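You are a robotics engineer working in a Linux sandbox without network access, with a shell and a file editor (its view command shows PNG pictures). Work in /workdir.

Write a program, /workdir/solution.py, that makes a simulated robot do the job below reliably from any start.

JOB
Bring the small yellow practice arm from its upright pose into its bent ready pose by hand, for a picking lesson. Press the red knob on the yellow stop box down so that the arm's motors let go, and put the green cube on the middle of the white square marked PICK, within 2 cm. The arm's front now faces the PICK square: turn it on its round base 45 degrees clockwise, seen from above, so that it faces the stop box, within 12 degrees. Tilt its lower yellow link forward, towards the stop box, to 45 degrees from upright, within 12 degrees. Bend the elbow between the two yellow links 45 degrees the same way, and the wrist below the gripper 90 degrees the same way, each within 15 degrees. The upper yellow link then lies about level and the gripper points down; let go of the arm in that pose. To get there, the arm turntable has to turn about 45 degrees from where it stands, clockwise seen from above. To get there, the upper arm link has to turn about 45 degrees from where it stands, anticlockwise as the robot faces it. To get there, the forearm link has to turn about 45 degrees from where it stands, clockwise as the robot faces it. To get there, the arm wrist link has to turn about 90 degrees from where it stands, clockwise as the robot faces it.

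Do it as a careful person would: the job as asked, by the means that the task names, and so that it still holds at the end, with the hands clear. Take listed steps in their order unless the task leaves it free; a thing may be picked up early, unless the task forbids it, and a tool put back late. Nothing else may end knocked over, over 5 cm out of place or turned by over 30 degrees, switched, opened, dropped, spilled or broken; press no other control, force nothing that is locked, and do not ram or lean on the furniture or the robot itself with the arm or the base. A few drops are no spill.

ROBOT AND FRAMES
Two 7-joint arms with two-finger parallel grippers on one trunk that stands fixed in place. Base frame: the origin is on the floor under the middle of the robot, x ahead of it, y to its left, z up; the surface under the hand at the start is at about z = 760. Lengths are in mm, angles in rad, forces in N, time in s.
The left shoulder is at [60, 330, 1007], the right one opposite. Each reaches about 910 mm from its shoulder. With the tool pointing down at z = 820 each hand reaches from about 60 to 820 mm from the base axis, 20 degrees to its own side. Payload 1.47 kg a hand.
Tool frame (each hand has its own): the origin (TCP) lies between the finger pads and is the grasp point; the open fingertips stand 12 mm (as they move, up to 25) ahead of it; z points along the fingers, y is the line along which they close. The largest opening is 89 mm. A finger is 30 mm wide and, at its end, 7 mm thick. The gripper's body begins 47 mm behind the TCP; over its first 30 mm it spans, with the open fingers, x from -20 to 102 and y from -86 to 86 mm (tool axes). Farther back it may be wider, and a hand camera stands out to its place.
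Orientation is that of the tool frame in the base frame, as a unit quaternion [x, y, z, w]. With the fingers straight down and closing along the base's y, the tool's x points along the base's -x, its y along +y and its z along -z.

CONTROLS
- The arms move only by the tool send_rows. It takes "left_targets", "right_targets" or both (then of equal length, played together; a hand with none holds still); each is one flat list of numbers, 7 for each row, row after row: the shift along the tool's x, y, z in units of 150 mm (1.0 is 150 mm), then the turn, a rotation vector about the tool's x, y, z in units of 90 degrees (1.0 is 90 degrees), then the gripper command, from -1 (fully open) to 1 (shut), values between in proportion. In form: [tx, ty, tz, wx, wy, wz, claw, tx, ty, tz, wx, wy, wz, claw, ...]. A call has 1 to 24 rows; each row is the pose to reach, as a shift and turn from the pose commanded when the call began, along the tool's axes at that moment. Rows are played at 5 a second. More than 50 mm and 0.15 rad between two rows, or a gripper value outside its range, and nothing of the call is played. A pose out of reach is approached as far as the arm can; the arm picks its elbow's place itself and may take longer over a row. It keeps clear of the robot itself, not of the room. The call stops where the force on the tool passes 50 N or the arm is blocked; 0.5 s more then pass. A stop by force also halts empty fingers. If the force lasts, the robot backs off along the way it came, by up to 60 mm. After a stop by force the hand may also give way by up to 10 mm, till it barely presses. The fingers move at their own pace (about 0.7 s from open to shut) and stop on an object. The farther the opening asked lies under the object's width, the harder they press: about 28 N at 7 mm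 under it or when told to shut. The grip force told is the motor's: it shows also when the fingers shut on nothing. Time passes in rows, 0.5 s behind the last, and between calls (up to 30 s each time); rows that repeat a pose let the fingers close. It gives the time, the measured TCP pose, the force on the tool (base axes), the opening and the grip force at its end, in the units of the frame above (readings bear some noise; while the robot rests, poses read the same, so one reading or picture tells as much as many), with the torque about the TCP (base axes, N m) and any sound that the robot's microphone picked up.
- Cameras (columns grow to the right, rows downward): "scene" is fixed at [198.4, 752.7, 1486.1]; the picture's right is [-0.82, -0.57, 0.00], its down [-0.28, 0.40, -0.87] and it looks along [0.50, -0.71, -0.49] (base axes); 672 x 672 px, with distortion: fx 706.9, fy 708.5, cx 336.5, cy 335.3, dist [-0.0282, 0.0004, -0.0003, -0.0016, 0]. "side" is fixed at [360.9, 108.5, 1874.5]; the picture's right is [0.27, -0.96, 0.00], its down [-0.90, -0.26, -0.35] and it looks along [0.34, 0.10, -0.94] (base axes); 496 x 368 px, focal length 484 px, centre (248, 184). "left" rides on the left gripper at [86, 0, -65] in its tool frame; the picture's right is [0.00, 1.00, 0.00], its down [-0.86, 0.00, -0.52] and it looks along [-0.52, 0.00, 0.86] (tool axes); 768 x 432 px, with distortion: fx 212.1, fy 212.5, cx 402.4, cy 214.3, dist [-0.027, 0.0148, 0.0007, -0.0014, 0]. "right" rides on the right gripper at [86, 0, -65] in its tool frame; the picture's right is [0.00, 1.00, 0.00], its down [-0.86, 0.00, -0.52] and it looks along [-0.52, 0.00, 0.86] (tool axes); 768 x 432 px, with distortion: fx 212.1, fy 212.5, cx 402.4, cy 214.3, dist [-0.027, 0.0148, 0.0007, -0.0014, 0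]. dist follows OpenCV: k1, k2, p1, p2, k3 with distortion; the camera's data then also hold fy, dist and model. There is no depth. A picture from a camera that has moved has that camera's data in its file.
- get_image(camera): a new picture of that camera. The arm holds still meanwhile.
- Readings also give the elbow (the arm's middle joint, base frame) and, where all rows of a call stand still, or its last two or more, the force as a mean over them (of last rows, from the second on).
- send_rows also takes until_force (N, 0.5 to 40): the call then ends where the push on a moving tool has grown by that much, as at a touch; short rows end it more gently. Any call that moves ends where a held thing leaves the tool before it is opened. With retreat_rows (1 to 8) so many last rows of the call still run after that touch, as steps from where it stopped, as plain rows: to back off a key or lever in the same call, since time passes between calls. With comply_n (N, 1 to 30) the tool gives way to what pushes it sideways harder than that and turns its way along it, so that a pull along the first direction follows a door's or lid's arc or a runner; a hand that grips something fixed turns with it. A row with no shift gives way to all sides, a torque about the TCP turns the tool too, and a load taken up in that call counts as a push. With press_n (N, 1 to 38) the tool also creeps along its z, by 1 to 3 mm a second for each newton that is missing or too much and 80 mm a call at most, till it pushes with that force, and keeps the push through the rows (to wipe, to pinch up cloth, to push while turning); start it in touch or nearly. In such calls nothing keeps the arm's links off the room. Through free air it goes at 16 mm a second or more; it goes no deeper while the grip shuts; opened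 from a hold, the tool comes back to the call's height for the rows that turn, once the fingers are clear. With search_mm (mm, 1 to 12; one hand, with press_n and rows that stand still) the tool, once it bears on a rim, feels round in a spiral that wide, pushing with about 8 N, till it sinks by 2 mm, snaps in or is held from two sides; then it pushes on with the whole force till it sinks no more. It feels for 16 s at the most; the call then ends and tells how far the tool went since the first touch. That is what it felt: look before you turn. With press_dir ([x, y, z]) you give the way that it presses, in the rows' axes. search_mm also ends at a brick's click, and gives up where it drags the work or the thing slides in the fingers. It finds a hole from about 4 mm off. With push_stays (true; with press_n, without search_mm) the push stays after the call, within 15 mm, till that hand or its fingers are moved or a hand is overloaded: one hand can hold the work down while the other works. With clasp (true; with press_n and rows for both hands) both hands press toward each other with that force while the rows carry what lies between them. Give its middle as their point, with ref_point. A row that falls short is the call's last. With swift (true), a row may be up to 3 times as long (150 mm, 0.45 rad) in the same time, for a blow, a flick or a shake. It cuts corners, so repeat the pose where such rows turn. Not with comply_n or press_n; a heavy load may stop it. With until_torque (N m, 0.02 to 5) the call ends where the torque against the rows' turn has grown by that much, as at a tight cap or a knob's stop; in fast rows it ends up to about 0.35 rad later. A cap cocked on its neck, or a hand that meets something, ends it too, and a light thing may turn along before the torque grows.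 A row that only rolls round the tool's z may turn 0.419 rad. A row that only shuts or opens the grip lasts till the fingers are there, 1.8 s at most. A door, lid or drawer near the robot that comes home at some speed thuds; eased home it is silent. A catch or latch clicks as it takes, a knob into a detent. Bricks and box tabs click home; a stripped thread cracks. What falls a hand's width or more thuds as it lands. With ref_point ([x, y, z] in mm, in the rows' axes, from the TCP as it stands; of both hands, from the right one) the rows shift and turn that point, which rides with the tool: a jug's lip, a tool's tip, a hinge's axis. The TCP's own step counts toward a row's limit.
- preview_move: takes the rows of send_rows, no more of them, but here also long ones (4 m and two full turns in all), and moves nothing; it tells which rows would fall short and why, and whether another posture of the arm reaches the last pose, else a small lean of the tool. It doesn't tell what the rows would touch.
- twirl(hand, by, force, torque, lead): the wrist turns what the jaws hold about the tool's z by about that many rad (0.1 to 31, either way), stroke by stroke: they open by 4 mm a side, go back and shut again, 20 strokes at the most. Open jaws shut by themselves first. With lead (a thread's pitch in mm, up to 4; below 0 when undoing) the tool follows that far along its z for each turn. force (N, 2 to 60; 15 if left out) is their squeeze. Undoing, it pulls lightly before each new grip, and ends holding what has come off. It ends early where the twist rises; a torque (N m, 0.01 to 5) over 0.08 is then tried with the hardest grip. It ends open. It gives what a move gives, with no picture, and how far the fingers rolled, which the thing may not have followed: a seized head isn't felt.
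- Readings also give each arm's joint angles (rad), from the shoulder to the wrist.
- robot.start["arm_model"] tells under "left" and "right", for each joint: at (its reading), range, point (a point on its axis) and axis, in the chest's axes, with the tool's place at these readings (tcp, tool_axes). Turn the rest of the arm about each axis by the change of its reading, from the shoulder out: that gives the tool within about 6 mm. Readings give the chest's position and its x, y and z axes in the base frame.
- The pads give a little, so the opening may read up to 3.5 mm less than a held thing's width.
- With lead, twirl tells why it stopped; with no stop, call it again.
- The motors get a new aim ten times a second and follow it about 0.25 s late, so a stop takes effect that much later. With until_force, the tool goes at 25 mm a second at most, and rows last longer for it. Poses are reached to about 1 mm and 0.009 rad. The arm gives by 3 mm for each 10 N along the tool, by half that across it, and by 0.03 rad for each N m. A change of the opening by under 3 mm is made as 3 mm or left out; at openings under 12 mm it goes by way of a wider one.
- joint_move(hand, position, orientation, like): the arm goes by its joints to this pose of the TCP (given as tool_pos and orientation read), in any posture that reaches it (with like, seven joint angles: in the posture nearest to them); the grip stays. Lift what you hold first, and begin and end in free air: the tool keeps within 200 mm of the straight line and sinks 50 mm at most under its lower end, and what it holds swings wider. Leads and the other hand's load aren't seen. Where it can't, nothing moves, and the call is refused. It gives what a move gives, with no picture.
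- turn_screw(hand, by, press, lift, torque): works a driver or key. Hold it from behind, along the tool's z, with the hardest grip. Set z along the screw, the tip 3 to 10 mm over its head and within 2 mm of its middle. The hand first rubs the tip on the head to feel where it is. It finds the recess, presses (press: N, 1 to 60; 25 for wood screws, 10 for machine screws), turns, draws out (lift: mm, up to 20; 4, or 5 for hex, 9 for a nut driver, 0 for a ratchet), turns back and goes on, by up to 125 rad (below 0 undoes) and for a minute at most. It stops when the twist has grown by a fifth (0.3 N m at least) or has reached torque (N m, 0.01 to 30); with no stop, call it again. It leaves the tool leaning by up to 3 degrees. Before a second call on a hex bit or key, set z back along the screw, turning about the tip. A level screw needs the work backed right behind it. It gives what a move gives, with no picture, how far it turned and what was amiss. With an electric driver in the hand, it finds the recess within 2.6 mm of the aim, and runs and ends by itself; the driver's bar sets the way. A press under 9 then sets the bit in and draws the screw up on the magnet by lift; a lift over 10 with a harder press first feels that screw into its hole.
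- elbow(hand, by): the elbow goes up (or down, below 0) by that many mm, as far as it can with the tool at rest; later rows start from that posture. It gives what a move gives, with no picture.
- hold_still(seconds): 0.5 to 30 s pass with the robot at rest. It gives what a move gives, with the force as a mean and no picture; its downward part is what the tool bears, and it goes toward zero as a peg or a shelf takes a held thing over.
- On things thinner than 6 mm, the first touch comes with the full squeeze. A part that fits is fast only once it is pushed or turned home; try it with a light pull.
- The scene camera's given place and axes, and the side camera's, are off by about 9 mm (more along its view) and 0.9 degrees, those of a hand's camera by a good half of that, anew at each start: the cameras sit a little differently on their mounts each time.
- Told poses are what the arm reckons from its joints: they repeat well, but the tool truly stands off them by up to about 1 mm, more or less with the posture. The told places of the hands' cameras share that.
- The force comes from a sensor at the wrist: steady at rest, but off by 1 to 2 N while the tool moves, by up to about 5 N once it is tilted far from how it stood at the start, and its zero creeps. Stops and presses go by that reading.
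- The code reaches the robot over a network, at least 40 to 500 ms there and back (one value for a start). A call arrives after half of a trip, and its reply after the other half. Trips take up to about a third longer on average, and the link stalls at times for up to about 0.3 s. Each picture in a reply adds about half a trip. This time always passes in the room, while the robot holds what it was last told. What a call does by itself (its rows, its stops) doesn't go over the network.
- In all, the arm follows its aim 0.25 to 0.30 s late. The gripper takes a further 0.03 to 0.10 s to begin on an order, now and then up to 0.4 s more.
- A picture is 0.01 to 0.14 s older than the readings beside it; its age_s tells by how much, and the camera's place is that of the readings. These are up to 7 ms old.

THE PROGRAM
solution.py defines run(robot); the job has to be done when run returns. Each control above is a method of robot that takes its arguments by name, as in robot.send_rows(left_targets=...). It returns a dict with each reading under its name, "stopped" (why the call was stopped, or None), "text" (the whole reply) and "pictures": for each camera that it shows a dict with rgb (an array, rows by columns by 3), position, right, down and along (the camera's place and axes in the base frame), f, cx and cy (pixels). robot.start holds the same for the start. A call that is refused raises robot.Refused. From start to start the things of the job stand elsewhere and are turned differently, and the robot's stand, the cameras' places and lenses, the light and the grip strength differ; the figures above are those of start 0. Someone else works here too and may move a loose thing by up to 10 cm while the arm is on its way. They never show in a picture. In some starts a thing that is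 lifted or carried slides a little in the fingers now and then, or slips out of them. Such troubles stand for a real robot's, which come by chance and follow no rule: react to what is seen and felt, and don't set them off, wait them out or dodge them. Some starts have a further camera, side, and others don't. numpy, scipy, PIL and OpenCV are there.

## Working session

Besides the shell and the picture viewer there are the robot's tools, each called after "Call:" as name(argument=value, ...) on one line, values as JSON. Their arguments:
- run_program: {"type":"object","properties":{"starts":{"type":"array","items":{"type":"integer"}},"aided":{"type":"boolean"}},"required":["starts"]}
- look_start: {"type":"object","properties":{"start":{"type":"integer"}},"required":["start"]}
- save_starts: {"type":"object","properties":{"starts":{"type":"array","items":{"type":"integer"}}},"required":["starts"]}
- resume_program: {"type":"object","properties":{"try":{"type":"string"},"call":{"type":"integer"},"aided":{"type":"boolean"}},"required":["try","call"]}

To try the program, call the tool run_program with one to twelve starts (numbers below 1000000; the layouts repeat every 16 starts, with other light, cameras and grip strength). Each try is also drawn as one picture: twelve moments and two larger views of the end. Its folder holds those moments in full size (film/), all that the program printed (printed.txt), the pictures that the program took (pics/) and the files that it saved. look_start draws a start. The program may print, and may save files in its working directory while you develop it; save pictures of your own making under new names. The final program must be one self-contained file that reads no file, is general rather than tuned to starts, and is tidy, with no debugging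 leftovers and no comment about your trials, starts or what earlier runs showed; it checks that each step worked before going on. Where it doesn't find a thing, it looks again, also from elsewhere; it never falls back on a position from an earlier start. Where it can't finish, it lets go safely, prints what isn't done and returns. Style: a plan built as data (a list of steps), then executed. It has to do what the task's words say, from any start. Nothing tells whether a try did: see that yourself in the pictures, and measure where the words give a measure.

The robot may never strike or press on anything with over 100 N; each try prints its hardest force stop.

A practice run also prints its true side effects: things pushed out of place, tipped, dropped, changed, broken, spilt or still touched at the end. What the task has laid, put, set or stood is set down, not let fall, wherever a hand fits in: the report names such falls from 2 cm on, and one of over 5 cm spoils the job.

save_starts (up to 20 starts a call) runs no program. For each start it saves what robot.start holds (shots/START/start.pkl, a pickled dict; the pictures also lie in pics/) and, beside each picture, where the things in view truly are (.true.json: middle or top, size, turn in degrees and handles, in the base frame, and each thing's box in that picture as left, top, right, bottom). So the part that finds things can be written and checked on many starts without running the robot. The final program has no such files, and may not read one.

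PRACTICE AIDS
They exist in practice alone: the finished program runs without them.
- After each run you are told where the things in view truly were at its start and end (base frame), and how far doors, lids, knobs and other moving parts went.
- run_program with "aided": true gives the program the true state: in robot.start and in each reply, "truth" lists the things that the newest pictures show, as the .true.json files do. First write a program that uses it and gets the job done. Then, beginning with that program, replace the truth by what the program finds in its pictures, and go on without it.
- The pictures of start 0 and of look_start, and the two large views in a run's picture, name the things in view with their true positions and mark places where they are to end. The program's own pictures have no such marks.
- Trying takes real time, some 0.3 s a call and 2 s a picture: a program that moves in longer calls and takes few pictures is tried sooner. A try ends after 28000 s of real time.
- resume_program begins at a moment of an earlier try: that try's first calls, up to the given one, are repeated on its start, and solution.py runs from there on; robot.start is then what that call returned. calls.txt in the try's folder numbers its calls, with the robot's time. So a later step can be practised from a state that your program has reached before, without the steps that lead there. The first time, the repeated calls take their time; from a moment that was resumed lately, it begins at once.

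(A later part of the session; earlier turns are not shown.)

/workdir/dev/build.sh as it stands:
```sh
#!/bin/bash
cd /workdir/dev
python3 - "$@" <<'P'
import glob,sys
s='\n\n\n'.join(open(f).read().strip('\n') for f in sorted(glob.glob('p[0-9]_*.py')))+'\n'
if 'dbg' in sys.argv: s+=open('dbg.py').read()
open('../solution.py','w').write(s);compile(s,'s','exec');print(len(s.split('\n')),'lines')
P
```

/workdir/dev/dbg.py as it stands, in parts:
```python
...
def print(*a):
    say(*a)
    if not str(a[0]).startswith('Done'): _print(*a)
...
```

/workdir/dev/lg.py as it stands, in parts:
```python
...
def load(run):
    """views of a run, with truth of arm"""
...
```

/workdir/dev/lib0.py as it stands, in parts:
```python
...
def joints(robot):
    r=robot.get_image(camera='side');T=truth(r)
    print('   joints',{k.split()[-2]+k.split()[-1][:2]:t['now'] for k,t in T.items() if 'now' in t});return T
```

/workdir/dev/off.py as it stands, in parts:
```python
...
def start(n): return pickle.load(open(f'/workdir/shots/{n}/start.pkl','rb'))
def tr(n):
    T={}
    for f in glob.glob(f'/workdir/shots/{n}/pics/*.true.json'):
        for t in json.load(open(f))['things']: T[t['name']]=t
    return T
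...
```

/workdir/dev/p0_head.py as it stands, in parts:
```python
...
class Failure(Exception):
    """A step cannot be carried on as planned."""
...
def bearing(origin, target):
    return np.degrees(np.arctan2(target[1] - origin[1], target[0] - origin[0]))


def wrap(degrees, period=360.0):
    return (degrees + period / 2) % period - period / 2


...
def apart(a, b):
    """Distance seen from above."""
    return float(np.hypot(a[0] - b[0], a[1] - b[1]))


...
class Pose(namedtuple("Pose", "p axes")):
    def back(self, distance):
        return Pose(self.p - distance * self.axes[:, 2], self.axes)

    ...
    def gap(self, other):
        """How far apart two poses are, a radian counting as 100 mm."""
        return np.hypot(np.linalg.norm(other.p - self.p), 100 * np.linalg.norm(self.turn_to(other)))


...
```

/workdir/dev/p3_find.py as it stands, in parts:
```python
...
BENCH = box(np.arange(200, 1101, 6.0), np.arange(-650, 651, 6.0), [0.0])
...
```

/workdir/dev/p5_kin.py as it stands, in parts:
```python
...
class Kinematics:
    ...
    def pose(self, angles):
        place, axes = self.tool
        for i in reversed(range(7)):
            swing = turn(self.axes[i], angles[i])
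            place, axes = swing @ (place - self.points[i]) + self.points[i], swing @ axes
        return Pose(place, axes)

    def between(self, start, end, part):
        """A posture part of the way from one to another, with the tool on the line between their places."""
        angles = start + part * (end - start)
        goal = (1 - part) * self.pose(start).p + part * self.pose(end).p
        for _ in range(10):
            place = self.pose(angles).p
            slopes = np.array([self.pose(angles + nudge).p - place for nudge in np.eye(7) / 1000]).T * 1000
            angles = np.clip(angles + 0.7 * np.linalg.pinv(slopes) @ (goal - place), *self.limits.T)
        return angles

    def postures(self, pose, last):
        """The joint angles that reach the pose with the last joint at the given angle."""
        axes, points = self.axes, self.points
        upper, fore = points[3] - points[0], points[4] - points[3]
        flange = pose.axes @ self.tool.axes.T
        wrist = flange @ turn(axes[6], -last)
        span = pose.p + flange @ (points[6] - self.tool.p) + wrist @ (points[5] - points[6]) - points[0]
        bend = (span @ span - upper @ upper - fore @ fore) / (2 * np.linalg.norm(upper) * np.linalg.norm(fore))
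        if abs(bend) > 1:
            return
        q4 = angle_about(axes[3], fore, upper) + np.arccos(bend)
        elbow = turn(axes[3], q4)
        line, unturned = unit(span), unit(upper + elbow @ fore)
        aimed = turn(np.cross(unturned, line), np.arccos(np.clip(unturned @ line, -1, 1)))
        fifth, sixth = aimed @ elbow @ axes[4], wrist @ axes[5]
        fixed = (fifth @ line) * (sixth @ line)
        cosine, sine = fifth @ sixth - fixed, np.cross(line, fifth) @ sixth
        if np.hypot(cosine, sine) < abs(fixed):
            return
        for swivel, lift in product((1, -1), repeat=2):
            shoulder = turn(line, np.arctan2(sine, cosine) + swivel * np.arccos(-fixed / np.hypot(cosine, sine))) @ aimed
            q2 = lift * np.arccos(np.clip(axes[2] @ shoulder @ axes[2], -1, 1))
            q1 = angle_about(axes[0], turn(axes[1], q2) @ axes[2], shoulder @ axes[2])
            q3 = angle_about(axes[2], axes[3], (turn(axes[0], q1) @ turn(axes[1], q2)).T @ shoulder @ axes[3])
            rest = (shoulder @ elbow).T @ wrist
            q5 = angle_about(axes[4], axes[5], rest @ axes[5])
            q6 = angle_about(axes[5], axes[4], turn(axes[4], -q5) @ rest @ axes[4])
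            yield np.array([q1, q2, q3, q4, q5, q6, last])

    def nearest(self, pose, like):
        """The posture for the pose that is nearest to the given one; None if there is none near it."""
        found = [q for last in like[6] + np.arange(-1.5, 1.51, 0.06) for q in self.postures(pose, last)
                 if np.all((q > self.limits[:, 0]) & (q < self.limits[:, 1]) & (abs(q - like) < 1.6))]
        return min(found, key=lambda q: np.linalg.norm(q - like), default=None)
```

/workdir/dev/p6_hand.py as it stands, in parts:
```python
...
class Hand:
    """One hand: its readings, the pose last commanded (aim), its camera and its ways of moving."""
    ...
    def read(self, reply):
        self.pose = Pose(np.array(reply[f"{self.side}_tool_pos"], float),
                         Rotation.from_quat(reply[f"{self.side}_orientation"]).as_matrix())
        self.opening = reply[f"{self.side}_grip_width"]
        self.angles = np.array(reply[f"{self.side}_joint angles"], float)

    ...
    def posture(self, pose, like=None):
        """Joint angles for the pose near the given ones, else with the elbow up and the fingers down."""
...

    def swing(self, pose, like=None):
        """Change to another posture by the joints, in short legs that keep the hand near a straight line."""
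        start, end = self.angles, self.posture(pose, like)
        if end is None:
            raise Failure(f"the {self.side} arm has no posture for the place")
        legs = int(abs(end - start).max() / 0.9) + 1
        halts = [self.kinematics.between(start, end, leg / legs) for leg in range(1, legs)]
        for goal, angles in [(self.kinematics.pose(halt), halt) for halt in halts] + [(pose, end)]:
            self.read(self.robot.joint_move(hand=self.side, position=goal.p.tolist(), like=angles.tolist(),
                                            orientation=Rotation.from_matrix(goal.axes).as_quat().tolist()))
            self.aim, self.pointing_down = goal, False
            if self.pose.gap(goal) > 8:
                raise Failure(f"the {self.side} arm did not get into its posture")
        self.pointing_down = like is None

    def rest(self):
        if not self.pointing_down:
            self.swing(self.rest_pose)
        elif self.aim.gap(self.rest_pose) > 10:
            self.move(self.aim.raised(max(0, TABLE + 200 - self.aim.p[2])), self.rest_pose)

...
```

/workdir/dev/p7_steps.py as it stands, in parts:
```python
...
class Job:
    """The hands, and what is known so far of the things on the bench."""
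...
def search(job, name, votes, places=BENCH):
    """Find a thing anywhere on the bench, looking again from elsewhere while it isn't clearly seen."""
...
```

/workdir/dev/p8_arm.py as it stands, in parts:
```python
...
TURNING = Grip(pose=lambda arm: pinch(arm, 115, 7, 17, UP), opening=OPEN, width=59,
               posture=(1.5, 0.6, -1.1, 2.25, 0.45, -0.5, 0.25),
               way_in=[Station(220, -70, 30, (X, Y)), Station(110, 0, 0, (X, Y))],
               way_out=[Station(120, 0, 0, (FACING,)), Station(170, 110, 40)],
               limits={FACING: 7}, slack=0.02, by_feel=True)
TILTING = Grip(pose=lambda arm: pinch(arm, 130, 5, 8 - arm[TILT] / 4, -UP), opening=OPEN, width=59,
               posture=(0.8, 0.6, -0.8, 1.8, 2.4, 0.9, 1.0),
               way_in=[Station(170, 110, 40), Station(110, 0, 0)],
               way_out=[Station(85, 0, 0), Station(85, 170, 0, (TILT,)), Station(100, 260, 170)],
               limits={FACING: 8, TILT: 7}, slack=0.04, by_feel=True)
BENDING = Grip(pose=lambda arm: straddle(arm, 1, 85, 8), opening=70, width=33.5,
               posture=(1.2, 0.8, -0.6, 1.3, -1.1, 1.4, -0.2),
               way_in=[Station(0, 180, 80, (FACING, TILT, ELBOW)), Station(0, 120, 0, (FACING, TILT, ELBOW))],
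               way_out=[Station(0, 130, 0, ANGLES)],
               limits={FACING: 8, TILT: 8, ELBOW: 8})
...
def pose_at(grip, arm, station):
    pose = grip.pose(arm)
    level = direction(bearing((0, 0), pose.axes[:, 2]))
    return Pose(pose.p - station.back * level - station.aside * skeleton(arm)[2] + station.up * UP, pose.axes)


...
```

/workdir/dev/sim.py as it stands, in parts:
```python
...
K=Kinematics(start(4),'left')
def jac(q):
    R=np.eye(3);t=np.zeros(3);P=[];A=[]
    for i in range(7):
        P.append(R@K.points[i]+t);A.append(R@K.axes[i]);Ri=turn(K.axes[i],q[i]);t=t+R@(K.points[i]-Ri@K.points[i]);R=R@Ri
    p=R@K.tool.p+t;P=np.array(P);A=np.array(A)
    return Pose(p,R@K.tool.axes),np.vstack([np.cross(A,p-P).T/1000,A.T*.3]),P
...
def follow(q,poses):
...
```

```bash
cd /workdir/dev; python3 - <<'E'
s=open('p5_kin.py').read()
old=s[s.index('    def between('):s.index('    def postures(')]
new='''    def halts(self, start, end):
        """Postures between two others that keep the tool near the straight line as it goes by the joints."""
        middle, goal = (start + end) / 2, (self.pose(start).p + self.pose(end).p) / 2
        if np.linalg.norm(self.pose(middle).p - goal) < 30 and abs(end - start).max() < 1.4:
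            return []
        for _ in range(10):
            place = self.pose(middle).p
            slopes = np.array([self.pose(middle + nudge).p - place for nudge in np.eye(7) / 1000]).T * 1000
            middle = np.clip(middle + 0.7 * np.linalg.pinv(slopes) @ (goal - place), *self.limits.T)
        return [*self.halts(start, middle), middle, *self.halts(middle, end)]

'''
s=s.replace(old,new)
open('p5_kin.py','w').write(s)
s=open('p6_hand.py').read()
old=s[s.index('    def swing('):s.index('    def rest(')]
new='''    def by_joints(self, pose, angles):
        self.read(self.robot.joint_move(hand=self.side, position=pose.p.tolist(), like=angles.tolist(),
                                        orientation=Rotation.from_matrix(pose.axes).as_quat().tolist()))
        self.aim, self.pointing_down = pose, False
        if self.pose.gap(pose) > 8:
            raise Failure(f"the {self.side} arm did not get into its posture")

    def swing(self, pose, like=None):
        """Change to another posture, from free air to free air."""
        angles = self.posture(pose, like)
        if angles is None:
            raise Failure(f"the {self.side} arm has no posture for the place")
        for halt in self.kinematics.halts(self.angles, angles):
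            with suppress(self.robot.Refused):
                self.by_joints(self.kinematics.pose(halt), halt)
        self.by_joints(pose, angles)
        self.pointing_down = like is None

'''
s=s.replace(old,new)
open('p6_hand.py','w').write(s)
E
cat > t3.py <<'E'
from t2 import *
r=type('R',(),{})();r.start=start(4);H=Hand(r,'left')
def legs(qs,arm,y0):
    for a,b in zip(qs,qs[1:]): print('       ',swing(a,b,arm,y0),b.round(1),jac(b)[2][3].round(0))
for y0 in (-22,80,130):
    print(y0);arm=np.array([901,y0,180,0,0,0.]);q=R=H.posture(H.rest_pose)
    if y0<0: legs([H.angles,*K.halts(H.angles,R),R],arm,y0)
    for name,g,ch in (('turn',TURNING,(0,0,-45,0,0,0)),('tilt',TILTING,(0,0,0,45,0,0)),('bend',BENDING,(0,0,0,0,45,0))):
        ch=np.array(ch,float);way=[pose_at(g,arm,s) for s in g.way_in]
        q1=K.nearest(way[0],np.array(g.posture));print('  ',name,q.round(1))
        legs([q,*K.halts(q,q1),q1],arm,y0)
        q=follow(q1,way+[g.pose(arm).back(65),g.pose(arm)]+[g.pose(arm+t*ch) for t in np.linspace(0,1.08,20)])[0];arm=arm+ch
        q=follow(q,[g.pose(arm).back(70)]+[pose_at(g,arm,s) for s in g.way_out])[0]
E
python3 t3.py
```

```text
-22
        clear 450 lowest 1168 rack 208 dev 15 sink 0 [ 0.1 -0.3 -0.1  1.7 -0.   1.6 -1.3] [  25.  339. 1302.]
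        clear 458 lowest 1100 rack 208 dev 16 sink 0 [-0.3 -0.2  0.   1.9  0.   1.1  0. ] [  54.  328. 1304.]
   turn [-0.3 -0.2  0.   1.9  0.   1.1  0. ]
        clear 368 lowest 1031 rack 201 dev 15 sink 0 [ 0.7 -0.2 -0.6  2.2  0.3  0.6  0.2] [  62.  368. 1302.]
        clear 281 lowest 1003 rack 201 dev 6 sink 0 [ 1.3 -0.1 -0.9  2.2  0.5  0.1  0.2] [ 105.  329. 1301.]
        clear 246 lowest 991 rack 258 dev 9 sink 3 [ 1.5  0.3 -1.1  2.2  0.6 -0.1  0.3] [ 111.  235. 1284.]
        clear 224 lowest 982 rack 340 dev 9 sink 0 [ 1.6  0.8 -1.2  2.1  0.6 -0.3  0.3] [  95.   98. 1190.]
   tilt [-0.7  0.9  1.3  2.   0.2 -0.4 -1.1]
        clear 183 lowest 1003 rack 338 dev 9 sink 9 [-0.5  0.6  1.1  2.   0.5 -0.3 -0.8] [ 241.  375. 1239.]
        clear 189 lowest 995 rack 338 dev 7 sink 7 [-0.3  0.4  0.9  1.9  0.8 -0.1 -0.6] [ 216.  333. 1261.]
        clear 183 lowest 971 rack 338 dev 17 sink 17 [ 0.2  0.3  0.3  1.8  1.3  0.2 -0.1] [ 192.  290. 1271.]
        clear 177 lowest 970 rack 346 dev 13 sink 13 [ 0.6  0.3 -0.2  1.8  1.8  0.5  0.3] [ 180.  265. 1272.]
        clear 177 lowest 942 rack 356 dev 15 sink 13 [ 1.   0.4 -0.8  1.9  2.4  0.8  0.8] [ 165.  227. 1266.]
   bend [ 1.2  0.  -0.6  2.1  2.8  0.6  0.3]
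        clear 111 lowest 1026 rack 284 dev 20 sink 0 [ 1.1  0.1 -0.7  1.9  1.8  0.8  0.1] [ 128.  274. 1291.]
        clear 111 lowest 1051 rack 316 dev 16 sink 0 [ 1.   0.3 -0.7  1.5  0.8  1.  -0.1] [ 158.  232. 1271.]
        clear 122 lowest 1075 rack 367 dev 24 sink 22 [ 1.1  0.6 -0.6  1.1 -0.2  1.2 -0.4] [ 171.  170. 1232.]
        clear 164 lowest 1068 rack 426 dev 7 sink 6 [ 1.2  0.7 -0.6  1.  -0.7  1.3 -0.5] [ 176.  132. 1196.]
        clear 176 lowest 1031 rack 461 dev 7 sink 4 [ 1.2  0.9 -0.5  1.  -1.2  1.5 -0.6] [ 186.   99. 1146.]
80
   turn [-0.3 -0.2  0.   1.9  0.   1.1  0. ]
        clear 336 lowest 1033 rack 278 dev 14 sink -0 [ 0.6 -0.3 -0.6  2.3  0.2  0.4  0.1] [  45.  373. 1301.]
        clear 271 lowest 1007 rack 278 dev 6 sink 0 [ 1.  -0.1 -0.8  2.4  0.3 -0.1  0.2] [  93.  350. 1302.]
        clear 223 lowest 980 rack 319 dev 28 sink 13 [ 1.4  0.5 -1.1  2.3  0.4 -0.6  0.3] [ 130.  166. 1245.]
   tilt [-1.   0.9  1.2  2.1 -0.9 -0.3 -0.1]
        clear 181 lowest 989 rack 327 dev 11 sink 10 [-0.8  0.4  1.1  2.1 -0.5 -0.1 -0. ] [ 196.  403. 1261.]
        clear 187 lowest 1004 rack 342 dev 9 sink 8 [-0.5  0.3  0.8  2.  -0.1  0.1  0.1] [ 173.  348. 1282.]
        clear 176 lowest 984 rack 366 dev 17 sink 10 [0.1 0.2 0.2 1.9 0.7 0.4 0.4] [ 166.  311. 1284.]
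        clear 174 lowest 976 rack 391 dev 17 sink 15 [ 0.5  0.2 -0.4  1.9  1.5  0.6  0.6] [ 166.  290. 1282.]
        clear 174 lowest 941 rack 408 dev 21 sink 18 [ 1.   0.3 -1.   2.   2.2  1.   0.9] [ 162.  249. 1275.]
   bend [ 1.2 -0.2 -0.7  2.3  2.6  0.6  0.4]
        clear 116 lowest 1026 rack 303 dev 14 sink 0 [ 1.1 -0.1 -0.8  2.1  1.6  0.8  0.2] [ 102.  332. 1302.]
        clear 116 lowest 1056 rack 339 dev 11 sink 0 [ 1.1  0.1 -0.8  1.7  0.7  0.9 -0. ] [ 123.  286. 1294.]
        clear 133 lowest 1078 rack 390 dev 21 sink 19 [ 1.3  0.3 -0.8  1.5 -0.3  1.  -0.2] [ 135.  222. 1274.]
        clear 163 lowest 1067 rack 452 dev 8 sink 6 [ 1.3  0.5 -0.8  1.5 -0.8  1.2 -0.3] [ 138.  180. 1252.]
        clear 176 lowest 1031 rack 492 dev 8 sink 4 [ 1.3  0.6 -0.7  1.5 -1.2  1.3 -0.4] [ 144.  137. 1218.]
130
   turn [-0.3 -0.2  0.   1.9  0.   1.1  0. ]
        clear 322 lowest 1035 rack 323 dev 13 sink 0 [ 0.5 -0.3 -0.5  2.3  0.1  0.3  0.2] [  40.  373. 1301.]
        clear 266 lowest 1009 rack 323 dev 6 sink 0 [ 0.9 -0.1 -0.8  2.4  0.2 -0.2  0.2] [  89.  355. 1302.]
        clear 224 lowest 982 rack 357 dev 24 sink 10 [ 1.3  0.5 -1.1  2.4  0.2 -0.7  0.3] [ 142.  193. 1258.]
   tilt [-1.1  1.1  1.4  2.  -1.2 -0.1 -0.1]
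        clear 181 lowest 988 rack 309 dev 7 sink 5 [-1.1  0.6  1.3  2.1 -0.8  0.1  0.1] [ 186.  452. 1247.]
        clear 177 lowest 1002 rack 336 dev 14 sink 14 [-0.8  0.3  1.   2.  -0.3  0.3  0.2] [ 165.  368. 1283.]
        clear 169 lowest 987 rack 385 dev 17 sink 12 [-0.2  0.2  0.4  1.9  0.5  0.5  0.4] [ 164.  328. 1286.]
        clear 173 lowest 979 rack 417 dev 16 sink 15 [ 0.3  0.2 -0.3  1.9  1.3  0.7  0.6] [ 167.  308. 1284.]
        clear 173 lowest 944 rack 435 dev 21 sink 16 [ 0.8  0.3 -0.9  2.1  2.1  1.   0.9] [ 166.  272. 1279.]
   bend [ 0.9 -0.3 -0.6  2.3  2.4  0.7  0.5]
        clear 120 lowest 1026 rack 327 dev 12 sink 0 [ 1.  -0.1 -0.8  2.1  1.5  0.8  0.3] [  89.  353. 1302.]
        clear 118 lowest 1059 rack 359 dev 10 sink 2 [ 1.1  0.  -0.8  1.8  0.6  0.9  0.1] [ 113.  313. 1299.]
        clear 140 lowest 1078 rack 405 dev 21 sink 19 [ 1.3  0.2 -0.9  1.6 -0.4  1.  -0.1] [ 126.  250. 1286.]
        clear 162 lowest 1067 rack 469 dev 8 sink 6 [ 1.4  0.4 -0.9  1.6 -0.8  1.1 -0.2] [ 128.  204. 1268.]
        clear 176 lowest 1031 rack 512 dev 8 sink 4 [ 1.4  0.6 -0.9  1.7 -1.3  1.2 -0.3] [ 130.  155. 1237.]
```

```bash
cd /workdir/dev; python3 - <<'E'
s=open('p5_kin.py').read()
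s=s.replace("def halts(self, start, end):","def halts(self, start, end, splits=3):")
s=s.replace("        if np.linalg.norm(self.pose(middle).p - goal) < 30 and abs(end - start).max() < 1.4:","        if not splits or np.linalg.norm(self.pose(middle).p - goal) < 30 and abs(end - start).max() < 1.4:")
s=s.replace("[*self.halts(start, middle), middle, *self.halts(middle, end)]","[*self.halts(start, middle, splits - 1), middle, *self.halts(middle, end, splits - 1)]")
open('p5_kin.py','w').write(s)
E
cat > t_c.py <<'E'
from off import *
import os
class Moved(Exception): pass
class R:
    Refused=KeyError
    def __getattr__(s,k): raise Moved(k)
np.set_printoptions(precision=0,suppress=True)
def things(n):
    L=[]
    for f in glob.glob(f'/workdir/shots/{n}/pics/*.true.json'): L+=json.load(open(f))['things']
    return L
GREEN=[(606,-99),(532,-60),(587,-179),(607,-62),(368,-192),(635,-128),(510,-132),(565,-322),(605,-83),(618,25),(626,-193),(538,-202),(581,-91),(509,-8),(632,-255),(615,-182)]
ns=[int(a) for a in sys.argv[1:]] or sorted(int(x) for x in os.listdir('/workdir/shots'))
for n in ns:
    r=R();r.start=start(n);t0=time.time();J=Job(r);y0=tr(n)['arm turntable']['centre'][1]
    out=[]
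    foot=np.array([900,y0,0]);knob=np.array([640,y0+250,0])
    bearings = np.degrees(np.arctan2(*(BENCH - foot)[:, 1::-1].T))
    front=(abs(wrap(bearings - bearing(foot, knob) - 45)) < 18) & (np.linalg.norm(BENCH - foot, axis=1) > 120)
    for name,votes,places,true in (('knob',knob_votes,BENCH,knob),('arm',arm_votes,BENCH,foot),('pick',sticker_votes,BENCH[front],(670,y0)),('cube',cube_votes,BENCH,GREEN[n%16])):
        t=votes(J.overview,places);b=places[t.argmax()];far=np.hypot(*(places[:,:2]-np.array(true[:2])).T)>60
        out.append('%s %2.0f %.1f/%.1f%s'%(name,apart(b,true),t.max(),t[far].max(),'  ' if t.max()>1.5 and apart(b,true)<40 else ' !'))
    print(n,len(J.overview),' '.join(out),J.left.mount,J.right.mount,'%.1fs'%(time.time()-t0))
E
python3 t_c.py; ./build.sh dbg
```

```text
0 4 knob  6 3.4/0.2   arm 13 3.8/2.4   pick  6 3.8/1.2   cube  5 3.9/1.0   [ 1. -0. -3.] [ 6. -0. -0.] 1.6s
1 4 knob 10 3.2/0.0   arm  6 3.8/2.6   pick  6 3.8/1.8   cube 10 3.3/0.7   [5. 3. 1.] [-1.  0.  6.] 1.4s
2 4 knob  4 2.7/0.0   arm  8 3.6/2.4   pick  7 3.2/1.4   cube  4 2.6/0.8   [-10.  -3.  15.] [ 5. -0.  1.] 1.3s
3 4 knob  6 2.9/0.0   arm 16 3.8/2.4   pick  7 3.6/0.9   cube  7 2.9/0.9   [-3. -4.  4.] [-10.  -1.  17.] 1.3s
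4 4 knob  4 3.5/0.0   arm  6 3.8/2.3   pick  7 3.9/2.1   cube  2 2.7/0.8   [  7.  -5. -12.] [-6.  1. 13.] 1.3s
5 4 knob 10 3.9/0.1   arm  3 3.8/2.3   pick  9 4.0/0.9   cube  7 4.0/0.7   [-3. -6.  5.] [-6. -1. -3.] 1.3s
6 4 knob  4 3.2/0.0   arm 16 3.8/2.6   pick  2 3.9/2.1   cube 11 3.3/0.7   [ 1.  4. -2.] [ 4. -0.  5.] 1.3s
7 4 knob  4 3.2/0.0   arm  7 3.8/2.3   pick  6 3.8/1.1   cube  4 3.7/0.7   [ 2.  3. -6.] [ 5. -2. -9.] 1.3s
8 4 knob 11 2.4/0.7   arm 10 3.7/2.7   pick  9 3.4/0.9   cube  4 2.6/0.9   [-6. -2.  8.] [-2. -1.  5.] 1.4s
9 4 knob  3 2.9/0.2   arm 10 3.5/2.5   pick 10 3.4/0.7   cube  4 3.0/0.6   [-4.  7. -1.] [ 0.  1. -1.] 1.3s
10 4 knob  4 3.5/0.0   arm  6 3.9/2.3   pick  6 3.9/0.7   cube  6 3.0/0.8   [-1. -5.  3.] [-1.  2.  9.] 1.3s
11 4 knob  6 3.4/0.0   arm  3 3.9/2.5   pick  4 3.9/1.2   cube  4 3.6/0.9   [1. 1. 3.] [-7. -4.  8.] 1.4s
12 4 knob  4 3.9/0.0   arm  4 3.9/2.8   pick  6 4.0/1.4   cube  9 3.9/1.3   [ 8. -2. -7.] [-3. -7.  8.] 1.3s
13 4 knob  3 3.8/0.0   arm  6 3.8/2.7   pick  4 3.7/0.7   cube  3 3.3/0.8   [-1.  4.  8.] [-8.  5. 17.] 1.4s
14 4 knob  4 3.1/0.0   arm  6 4.0/2.4   pick  4 3.8/1.1   cube  6 3.2/0.6   [ 0.  2. -3.] [ 6.  1. -3.] 1.3s
15 4 knob  8 3.0/0.0   arm  4 3.8/2.3   pick  4 3.7/1.1   cube  8 2.9/0.7   [ 4. -0.  3.] [-2. -1. 13.] 1.3s
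16 4 knob  6 3.3/0.0   arm  8 3.8/2.5   pick  7 3.8/1.0   cube  5 3.4/0.9   [ 8.  3. -9.] [ 5. -0.  0.] 1.3s
17 4 knob  3 3.4/0.0   arm  4 3.8/2.5   pick  4 3.6/1.2   cube  3 3.5/0.8   [-2.  4. -0.] [-5. -2. 15.] 1.4s
18 4 knob 16 2.9/0.0   arm 23 3.8/2.3   pick 21 3.5/1.2   cube  9 2.2/0.7   [0. 3. 1.] [-7. -5. 12.] 1.3s
19 4 knob 11 3.2/0.0   arm  4 3.7/2.5   pick  4 3.6/0.8   cube  6 3.1/0.9   [ 0. -8.  2.] [3. 0. 1.] 1.3s
20 4 knob  3 3.3/0.0   arm  2 3.9/2.2   pick  6 3.7/1.4   cube  4 2.3/0.7   [ 6. -2.  2.] [-7. -5. 10.] 1.3s
21 4 knob  6 3.2/0.0   arm  6 3.9/2.4   pick  4 3.6/1.3   cube  7 3.0/0.5   [ 4. -3. -2.] [-5.  6.  1.] 1.3s
22 4 knob  4 2.9/0.0   arm  8 3.8/2.6   pick  7 3.7/1.3   cube  4 3.0/1.0   [1. 5. 3.] [-5. -4. -0.] 1.3s
23 4 knob  4 3.9/0.0   arm 14 3.9/2.5   pick 12 3.9/1.2   cube  8 4.0/1.0   [-1.  2. -3.] [ 7.  1. -1.] 1.3s
24 4 knob  8 3.3/0.0   arm  4 3.8/2.3   pick  8 3.9/1.1   cube  9 3.7/0.6   [ 6. -1. -6.] [1. 3. 5.] 1.3s
25 4 knob  4 4.0/0.0   arm  2 3.8/2.4   pick  6 4.0/0.7   cube  5 4.0/1.0   [-6.  2.  1.] [ 8. -2.  4.] 1.3s
26 4 knob  4 3.8/0.0   arm  7 3.9/2.7   pick  4 3.9/0.9   cube  1 3.7/0.7   [-3.  3.  1.] [ 1. -4.  2.] 1.3s
27 4 knob  9 3.1/0.0   arm 10 3.9/2.7   pick  6 3.8/1.6   cube 11 3.4/1.2   [-1.  3.  1.] [-1. -7. -0.] 1.3s
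28 4 knob  4 2.9/0.4   arm 13 3.5/2.4   pick  6 3.2/1.4   cube  9 3.0/1.0   [-5.  1.  2.] [ 3. -0. -1.] 1.3s
29 4 knob 10 2.9/0.1   arm 13 3.8/2.5   pick  6 3.6/1.3   cube  3 2.9/0.9   [-2.  3.  7.] [-8. -2.  8.] 1.3s
30 4 knob  8 3.4/0.0   arm 12 3.8/2.4   pick  2 3.9/1.1   cube  1 2.8/0.6   [-10.  -8.  10.] [ 8.  7. -6.] 1.3s
31 4 knob  3 3.4/0.2   arm 16 3.9/2.4   pick  8 3.9/0.9   cube  1 3.6/0.9   [-0.  3.  6.] [-5. -2.  4.] 1.3s
1000 4 knob  3 3.3/0.0   arm  3 3.9/2.6   pick  3 3.8/1.2   cube  4 3.2/1.0   [ 5. -4. -0.] [-1.  2.  0.] 1.3s
1001 4 knob  3 3.7/0.0   arm 17 3.9/2.3   pick  2 3.8/0.9   cube  5 3.6/0.7   [-3.  6. 11.] [-2. -2.  9.] 1.3s
1002 4 knob  4 3.0/0.0   arm 22 3.8/2.5   pick  8 3.8/1.0   cube  8 3.3/0.8   [ 0. -0.  3.] [-2.  6.  1.] 1.3s
1003 4 knob  4 3.0/0.0   arm  9 3.8/2.6   pick  4 3.6/1.4   cube 11 3.2/1.0   [-6.  2.  8.] [-1. -2.  3.] 1.3s
1058 lines
```

Call:
save_starts(starts=[32,33,34,35,36,37,38,39,40,41,42,43,44,45,46,47,48,49,50,51])

```text
shots/32: start.pkl, pics/000_scene.true.json, pics/000_right.true.json, pics/000_left.true.json, pics/000_side.true.json
shots/33: start.pkl, pics/000_scene.true.json, pics/000_right.true.json, pics/000_left.true.json, pics/000_side.true.json
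shots/34: start.pkl, pics/000_scene.true.json, pics/000_right.true.json, pics/000_left.true.json, pics/000_side.true.json
shots/35: start.pkl, pics/000_scene.true.json, pics/000_right.true.json, pics/000_left.true.json, pics/000_side.true.json
shots/36: start.pkl, pics/000_scene.true.json, pics/000_right.true.json, pics/000_left.true.json, pics/000_side.true.json
shots/37: start.pkl, pics/000_scene.true.json, pics/000_right.true.json, pics/000_left.true.json, pics/000_side.true.json
shots/38: start.pkl, pics/000_scene.true.json, pics/000_right.true.json, pics/000_left.true.json, pics/000_side.true.json
shots/39: start.pkl, pics/000_scene.true.json, pics/000_right.true.json, pics/000_left.true.json, pics/000_side.true.json
shots/40: start.pkl, pics/000_scene.true.json, pics/000_right.true.json, pics/000_left.true.json, pics/000_side.true.json
shots/41: start.pkl, pics/000_scene.true.json, pics/000_right.true.json, pics/000_left.true.json, pics/000_side.true.json
shots/42: start.pkl, pics/000_scene.true.json, pics/000_right.true.json, pics/000_left.true.json, pics/000_side.true.json
shots/43: start.pkl, pics/000_scene.true.json, pics/000_right.true.json, pics/000_left.true.json, pics/000_side.true.json
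shots/44: start.pkl, pics/000_scene.true.json, pics/000_right.true.json, pics/000_left.true.json, pics/000_side.true.json
shots/45: start.pkl, pics/000_scene.true.json, pics/000_right.true.json, pics/000_left.true.json, pics/000_side.true.json
shots/46: start.pkl, pics/000_scene.true.json, pics/000_right.true.json, pics/000_left.true.json, pics/000_side.true.json
shots/47: start.pkl, pics/000_scene.true.json, pics/000_right.true.json, pics/000_left.true.json, pics/000_side.true.json
shots/48: start.pkl, pics/000_scene.true.json, pics/000_right.true.json, pics/000_left.true.json, pics/000_side.true.json
shots/49: start.pkl, pics/000_scene.true.json, pics/000_right.true.json, pics/000_left.true.json, pics/000_side.true.json
shots/50: start.pkl, pics/000_scene.true.json, pics/000_right.true.json, pics/000_left.true.json, pics/000_side.true.json
shots/51: start.pkl, pics/000_scene.true.json, pics/000_right.true.json, pics/000_left.true.json, pics/000_side.true.json
```

Call:
save_starts(starts=[52,53,54,55,56,57,58,59,60,61,62,63,68,71,78,84,87,94,100,116])

```text
shots/52: start.pkl, pics/000_scene.true.json, pics/000_right.true.json, pics/000_left.true.json, pics/000_side.true.json
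shots/53: start.pkl, pics/000_scene.true.json, pics/000_right.true.json, pics/000_left.true.json, pics/000_side.true.json
shots/54: start.pkl, pics/000_scene.true.json, pics/000_right.true.json, pics/000_left.true.json, pics/000_side.true.json
shots/55: start.pkl, pics/000_scene.true.json, pics/000_right.true.json, pics/000_left.true.json, pics/000_side.true.json
shots/56: start.pkl, pics/000_scene.true.json, pics/000_right.true.json, pics/000_left.true.json, pics/000_side.true.json
shots/57: start.pkl, pics/000_scene.true.json, pics/000_right.true.json, pics/000_left.true.json, pics/000_side.true.json
shots/58: start.pkl, pics/000_scene.true.json, pics/000_right.true.json, pics/000_left.true.json, pics/000_side.true.json
shots/59: start.pkl, pics/000_scene.true.json, pics/000_right.true.json, pics/000_left.true.json, pics/000_side.true.json
shots/60: start.pkl, pics/000_scene.true.json, pics/000_right.true.json, pics/000_left.true.json, pics/000_side.true.json
shots/61: start.pkl, pics/000_scene.true.json, pics/000_right.true.json, pics/000_left.true.json, pics/000_side.true.json
shots/62: start.pkl, pics/000_scene.true.json, pics/000_right.true.json, pics/000_left.true.json, pics/000_side.true.json
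shots/63: start.pkl, pics/000_scene.true.json, pics/000_right.true.json, pics/000_left.true.json, pics/000_side.true.json
shots/68: start.pkl, pics/000_scene.true.json, pics/000_right.true.json, pics/000_left.true.json, pics/000_side.true.json
shots/71: start.pkl, pics/000_scene.true.json, pics/000_right.true.json, pics/000_left.true.json, pics/000_side.true.json
shots/78: start.pkl, pics/000_scene.true.json, pics/000_right.true.json, pics/000_left.true.json, pics/000_side.true.json
shots/84: start.pkl, pics/000_scene.true.json, pics/000_right.true.json, pics/000_left.true.json, pics/000_side.true.json
shots/87: start.pkl, pics/000_scene.true.json, pics/000_right.true.json, pics/000_left.true.json, pics/000_side.true.json
shots/94: start.pkl, pics/000_scene.true.json, pics/000_right.true.json, pics/000_left.true.json, pics/000_side.true.json
shots/100: start.pkl, pics/000_scene.true.json, pics/000_right.true.json, pics/000_left.true.json, pics/000_side.true.json
shots/116: start.pkl, pics/000_scene.true.json, pics/000_right.true.json, pics/000_left.true.json, pics/000_side.true.json
```

```bash
cd /workdir/dev; sed -i 's/r=R();r.start=start(n);/r=R();r.start=start(n);os.environ.get("NOSIDE") and r.start["pictures"].pop("side",0);/' t_c.py; (python3 t_c.py $(seq 32 63) 68 71 78 84 87 94 100 116 > /tmp/c1.txt &  NOSIDE=1 python3 t_c.py > /tmp/c2.txt; wait); grep -c . /tmp/c1.txt /tmp/c2.txt; grep '!' /tmp/c1.txt /tmp/c2.txt; python3 - <<'E'
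import re,numpy as np
for f in ('/tmp/c1.txt','/tmp/c2.txt'):
    L=open(f).read().strip().split('\n')
    for k in ('knob','arm','pick','cube'):
        a=np.array([[float(x) for x in re.search(k+r' +(\d+) ([\d.]+)/([\d.]+)',l).groups()] for l in L])
        print(f,k,'err max',a[:,0].max(),'vote min',a[:,1].min(),'false max',a[:,2].max(),'margin min',(a[:,1]-a[:,2]).min().round(1), L[np.argmin(a[:,1])].split()[0])
    m=np.array([[float(x) for x in re.findall(r'-?\d+\.',l[l.index('['):l.rindex(']')])] for l in L]);print(abs(m).max(0))
E
```

```text
/tmp/c1.txt:40
/tmp/c2.txt:76
/tmp/c1.txt knob err max 11.0 vote min 2.7 false max 0.9 margin min 1.9 46
/tmp/c1.txt arm err max 23.0 vote min 3.5 false max 2.8 margin min 0.9 32
/tmp/c1.txt pick err max 15.0 vote min 3.1 false max 2.3 margin min 1.6 32
/tmp/c1.txt cube err max 11.0 vote min 2.3 false max 1.3 margin min 1.5 51
[10.  6. 15. 10.  6. 13.]
/tmp/c2.txt knob err max 22.0 vote min 1.9 false max 0.9 margin min 1.1 35
/tmp/c2.txt arm err max 24.0 vote min 2.6 false max 2.2 margin min 0.5 9
/tmp/c2.txt pick err max 21.0 vote min 2.2 false max 1.7 margin min 0.9 32
/tmp/c2.txt cube err max 13.0 vote min 1.9 false max 1.2 margin min 0.8 18
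[10.  8. 15. 10.  7. 17.]
```

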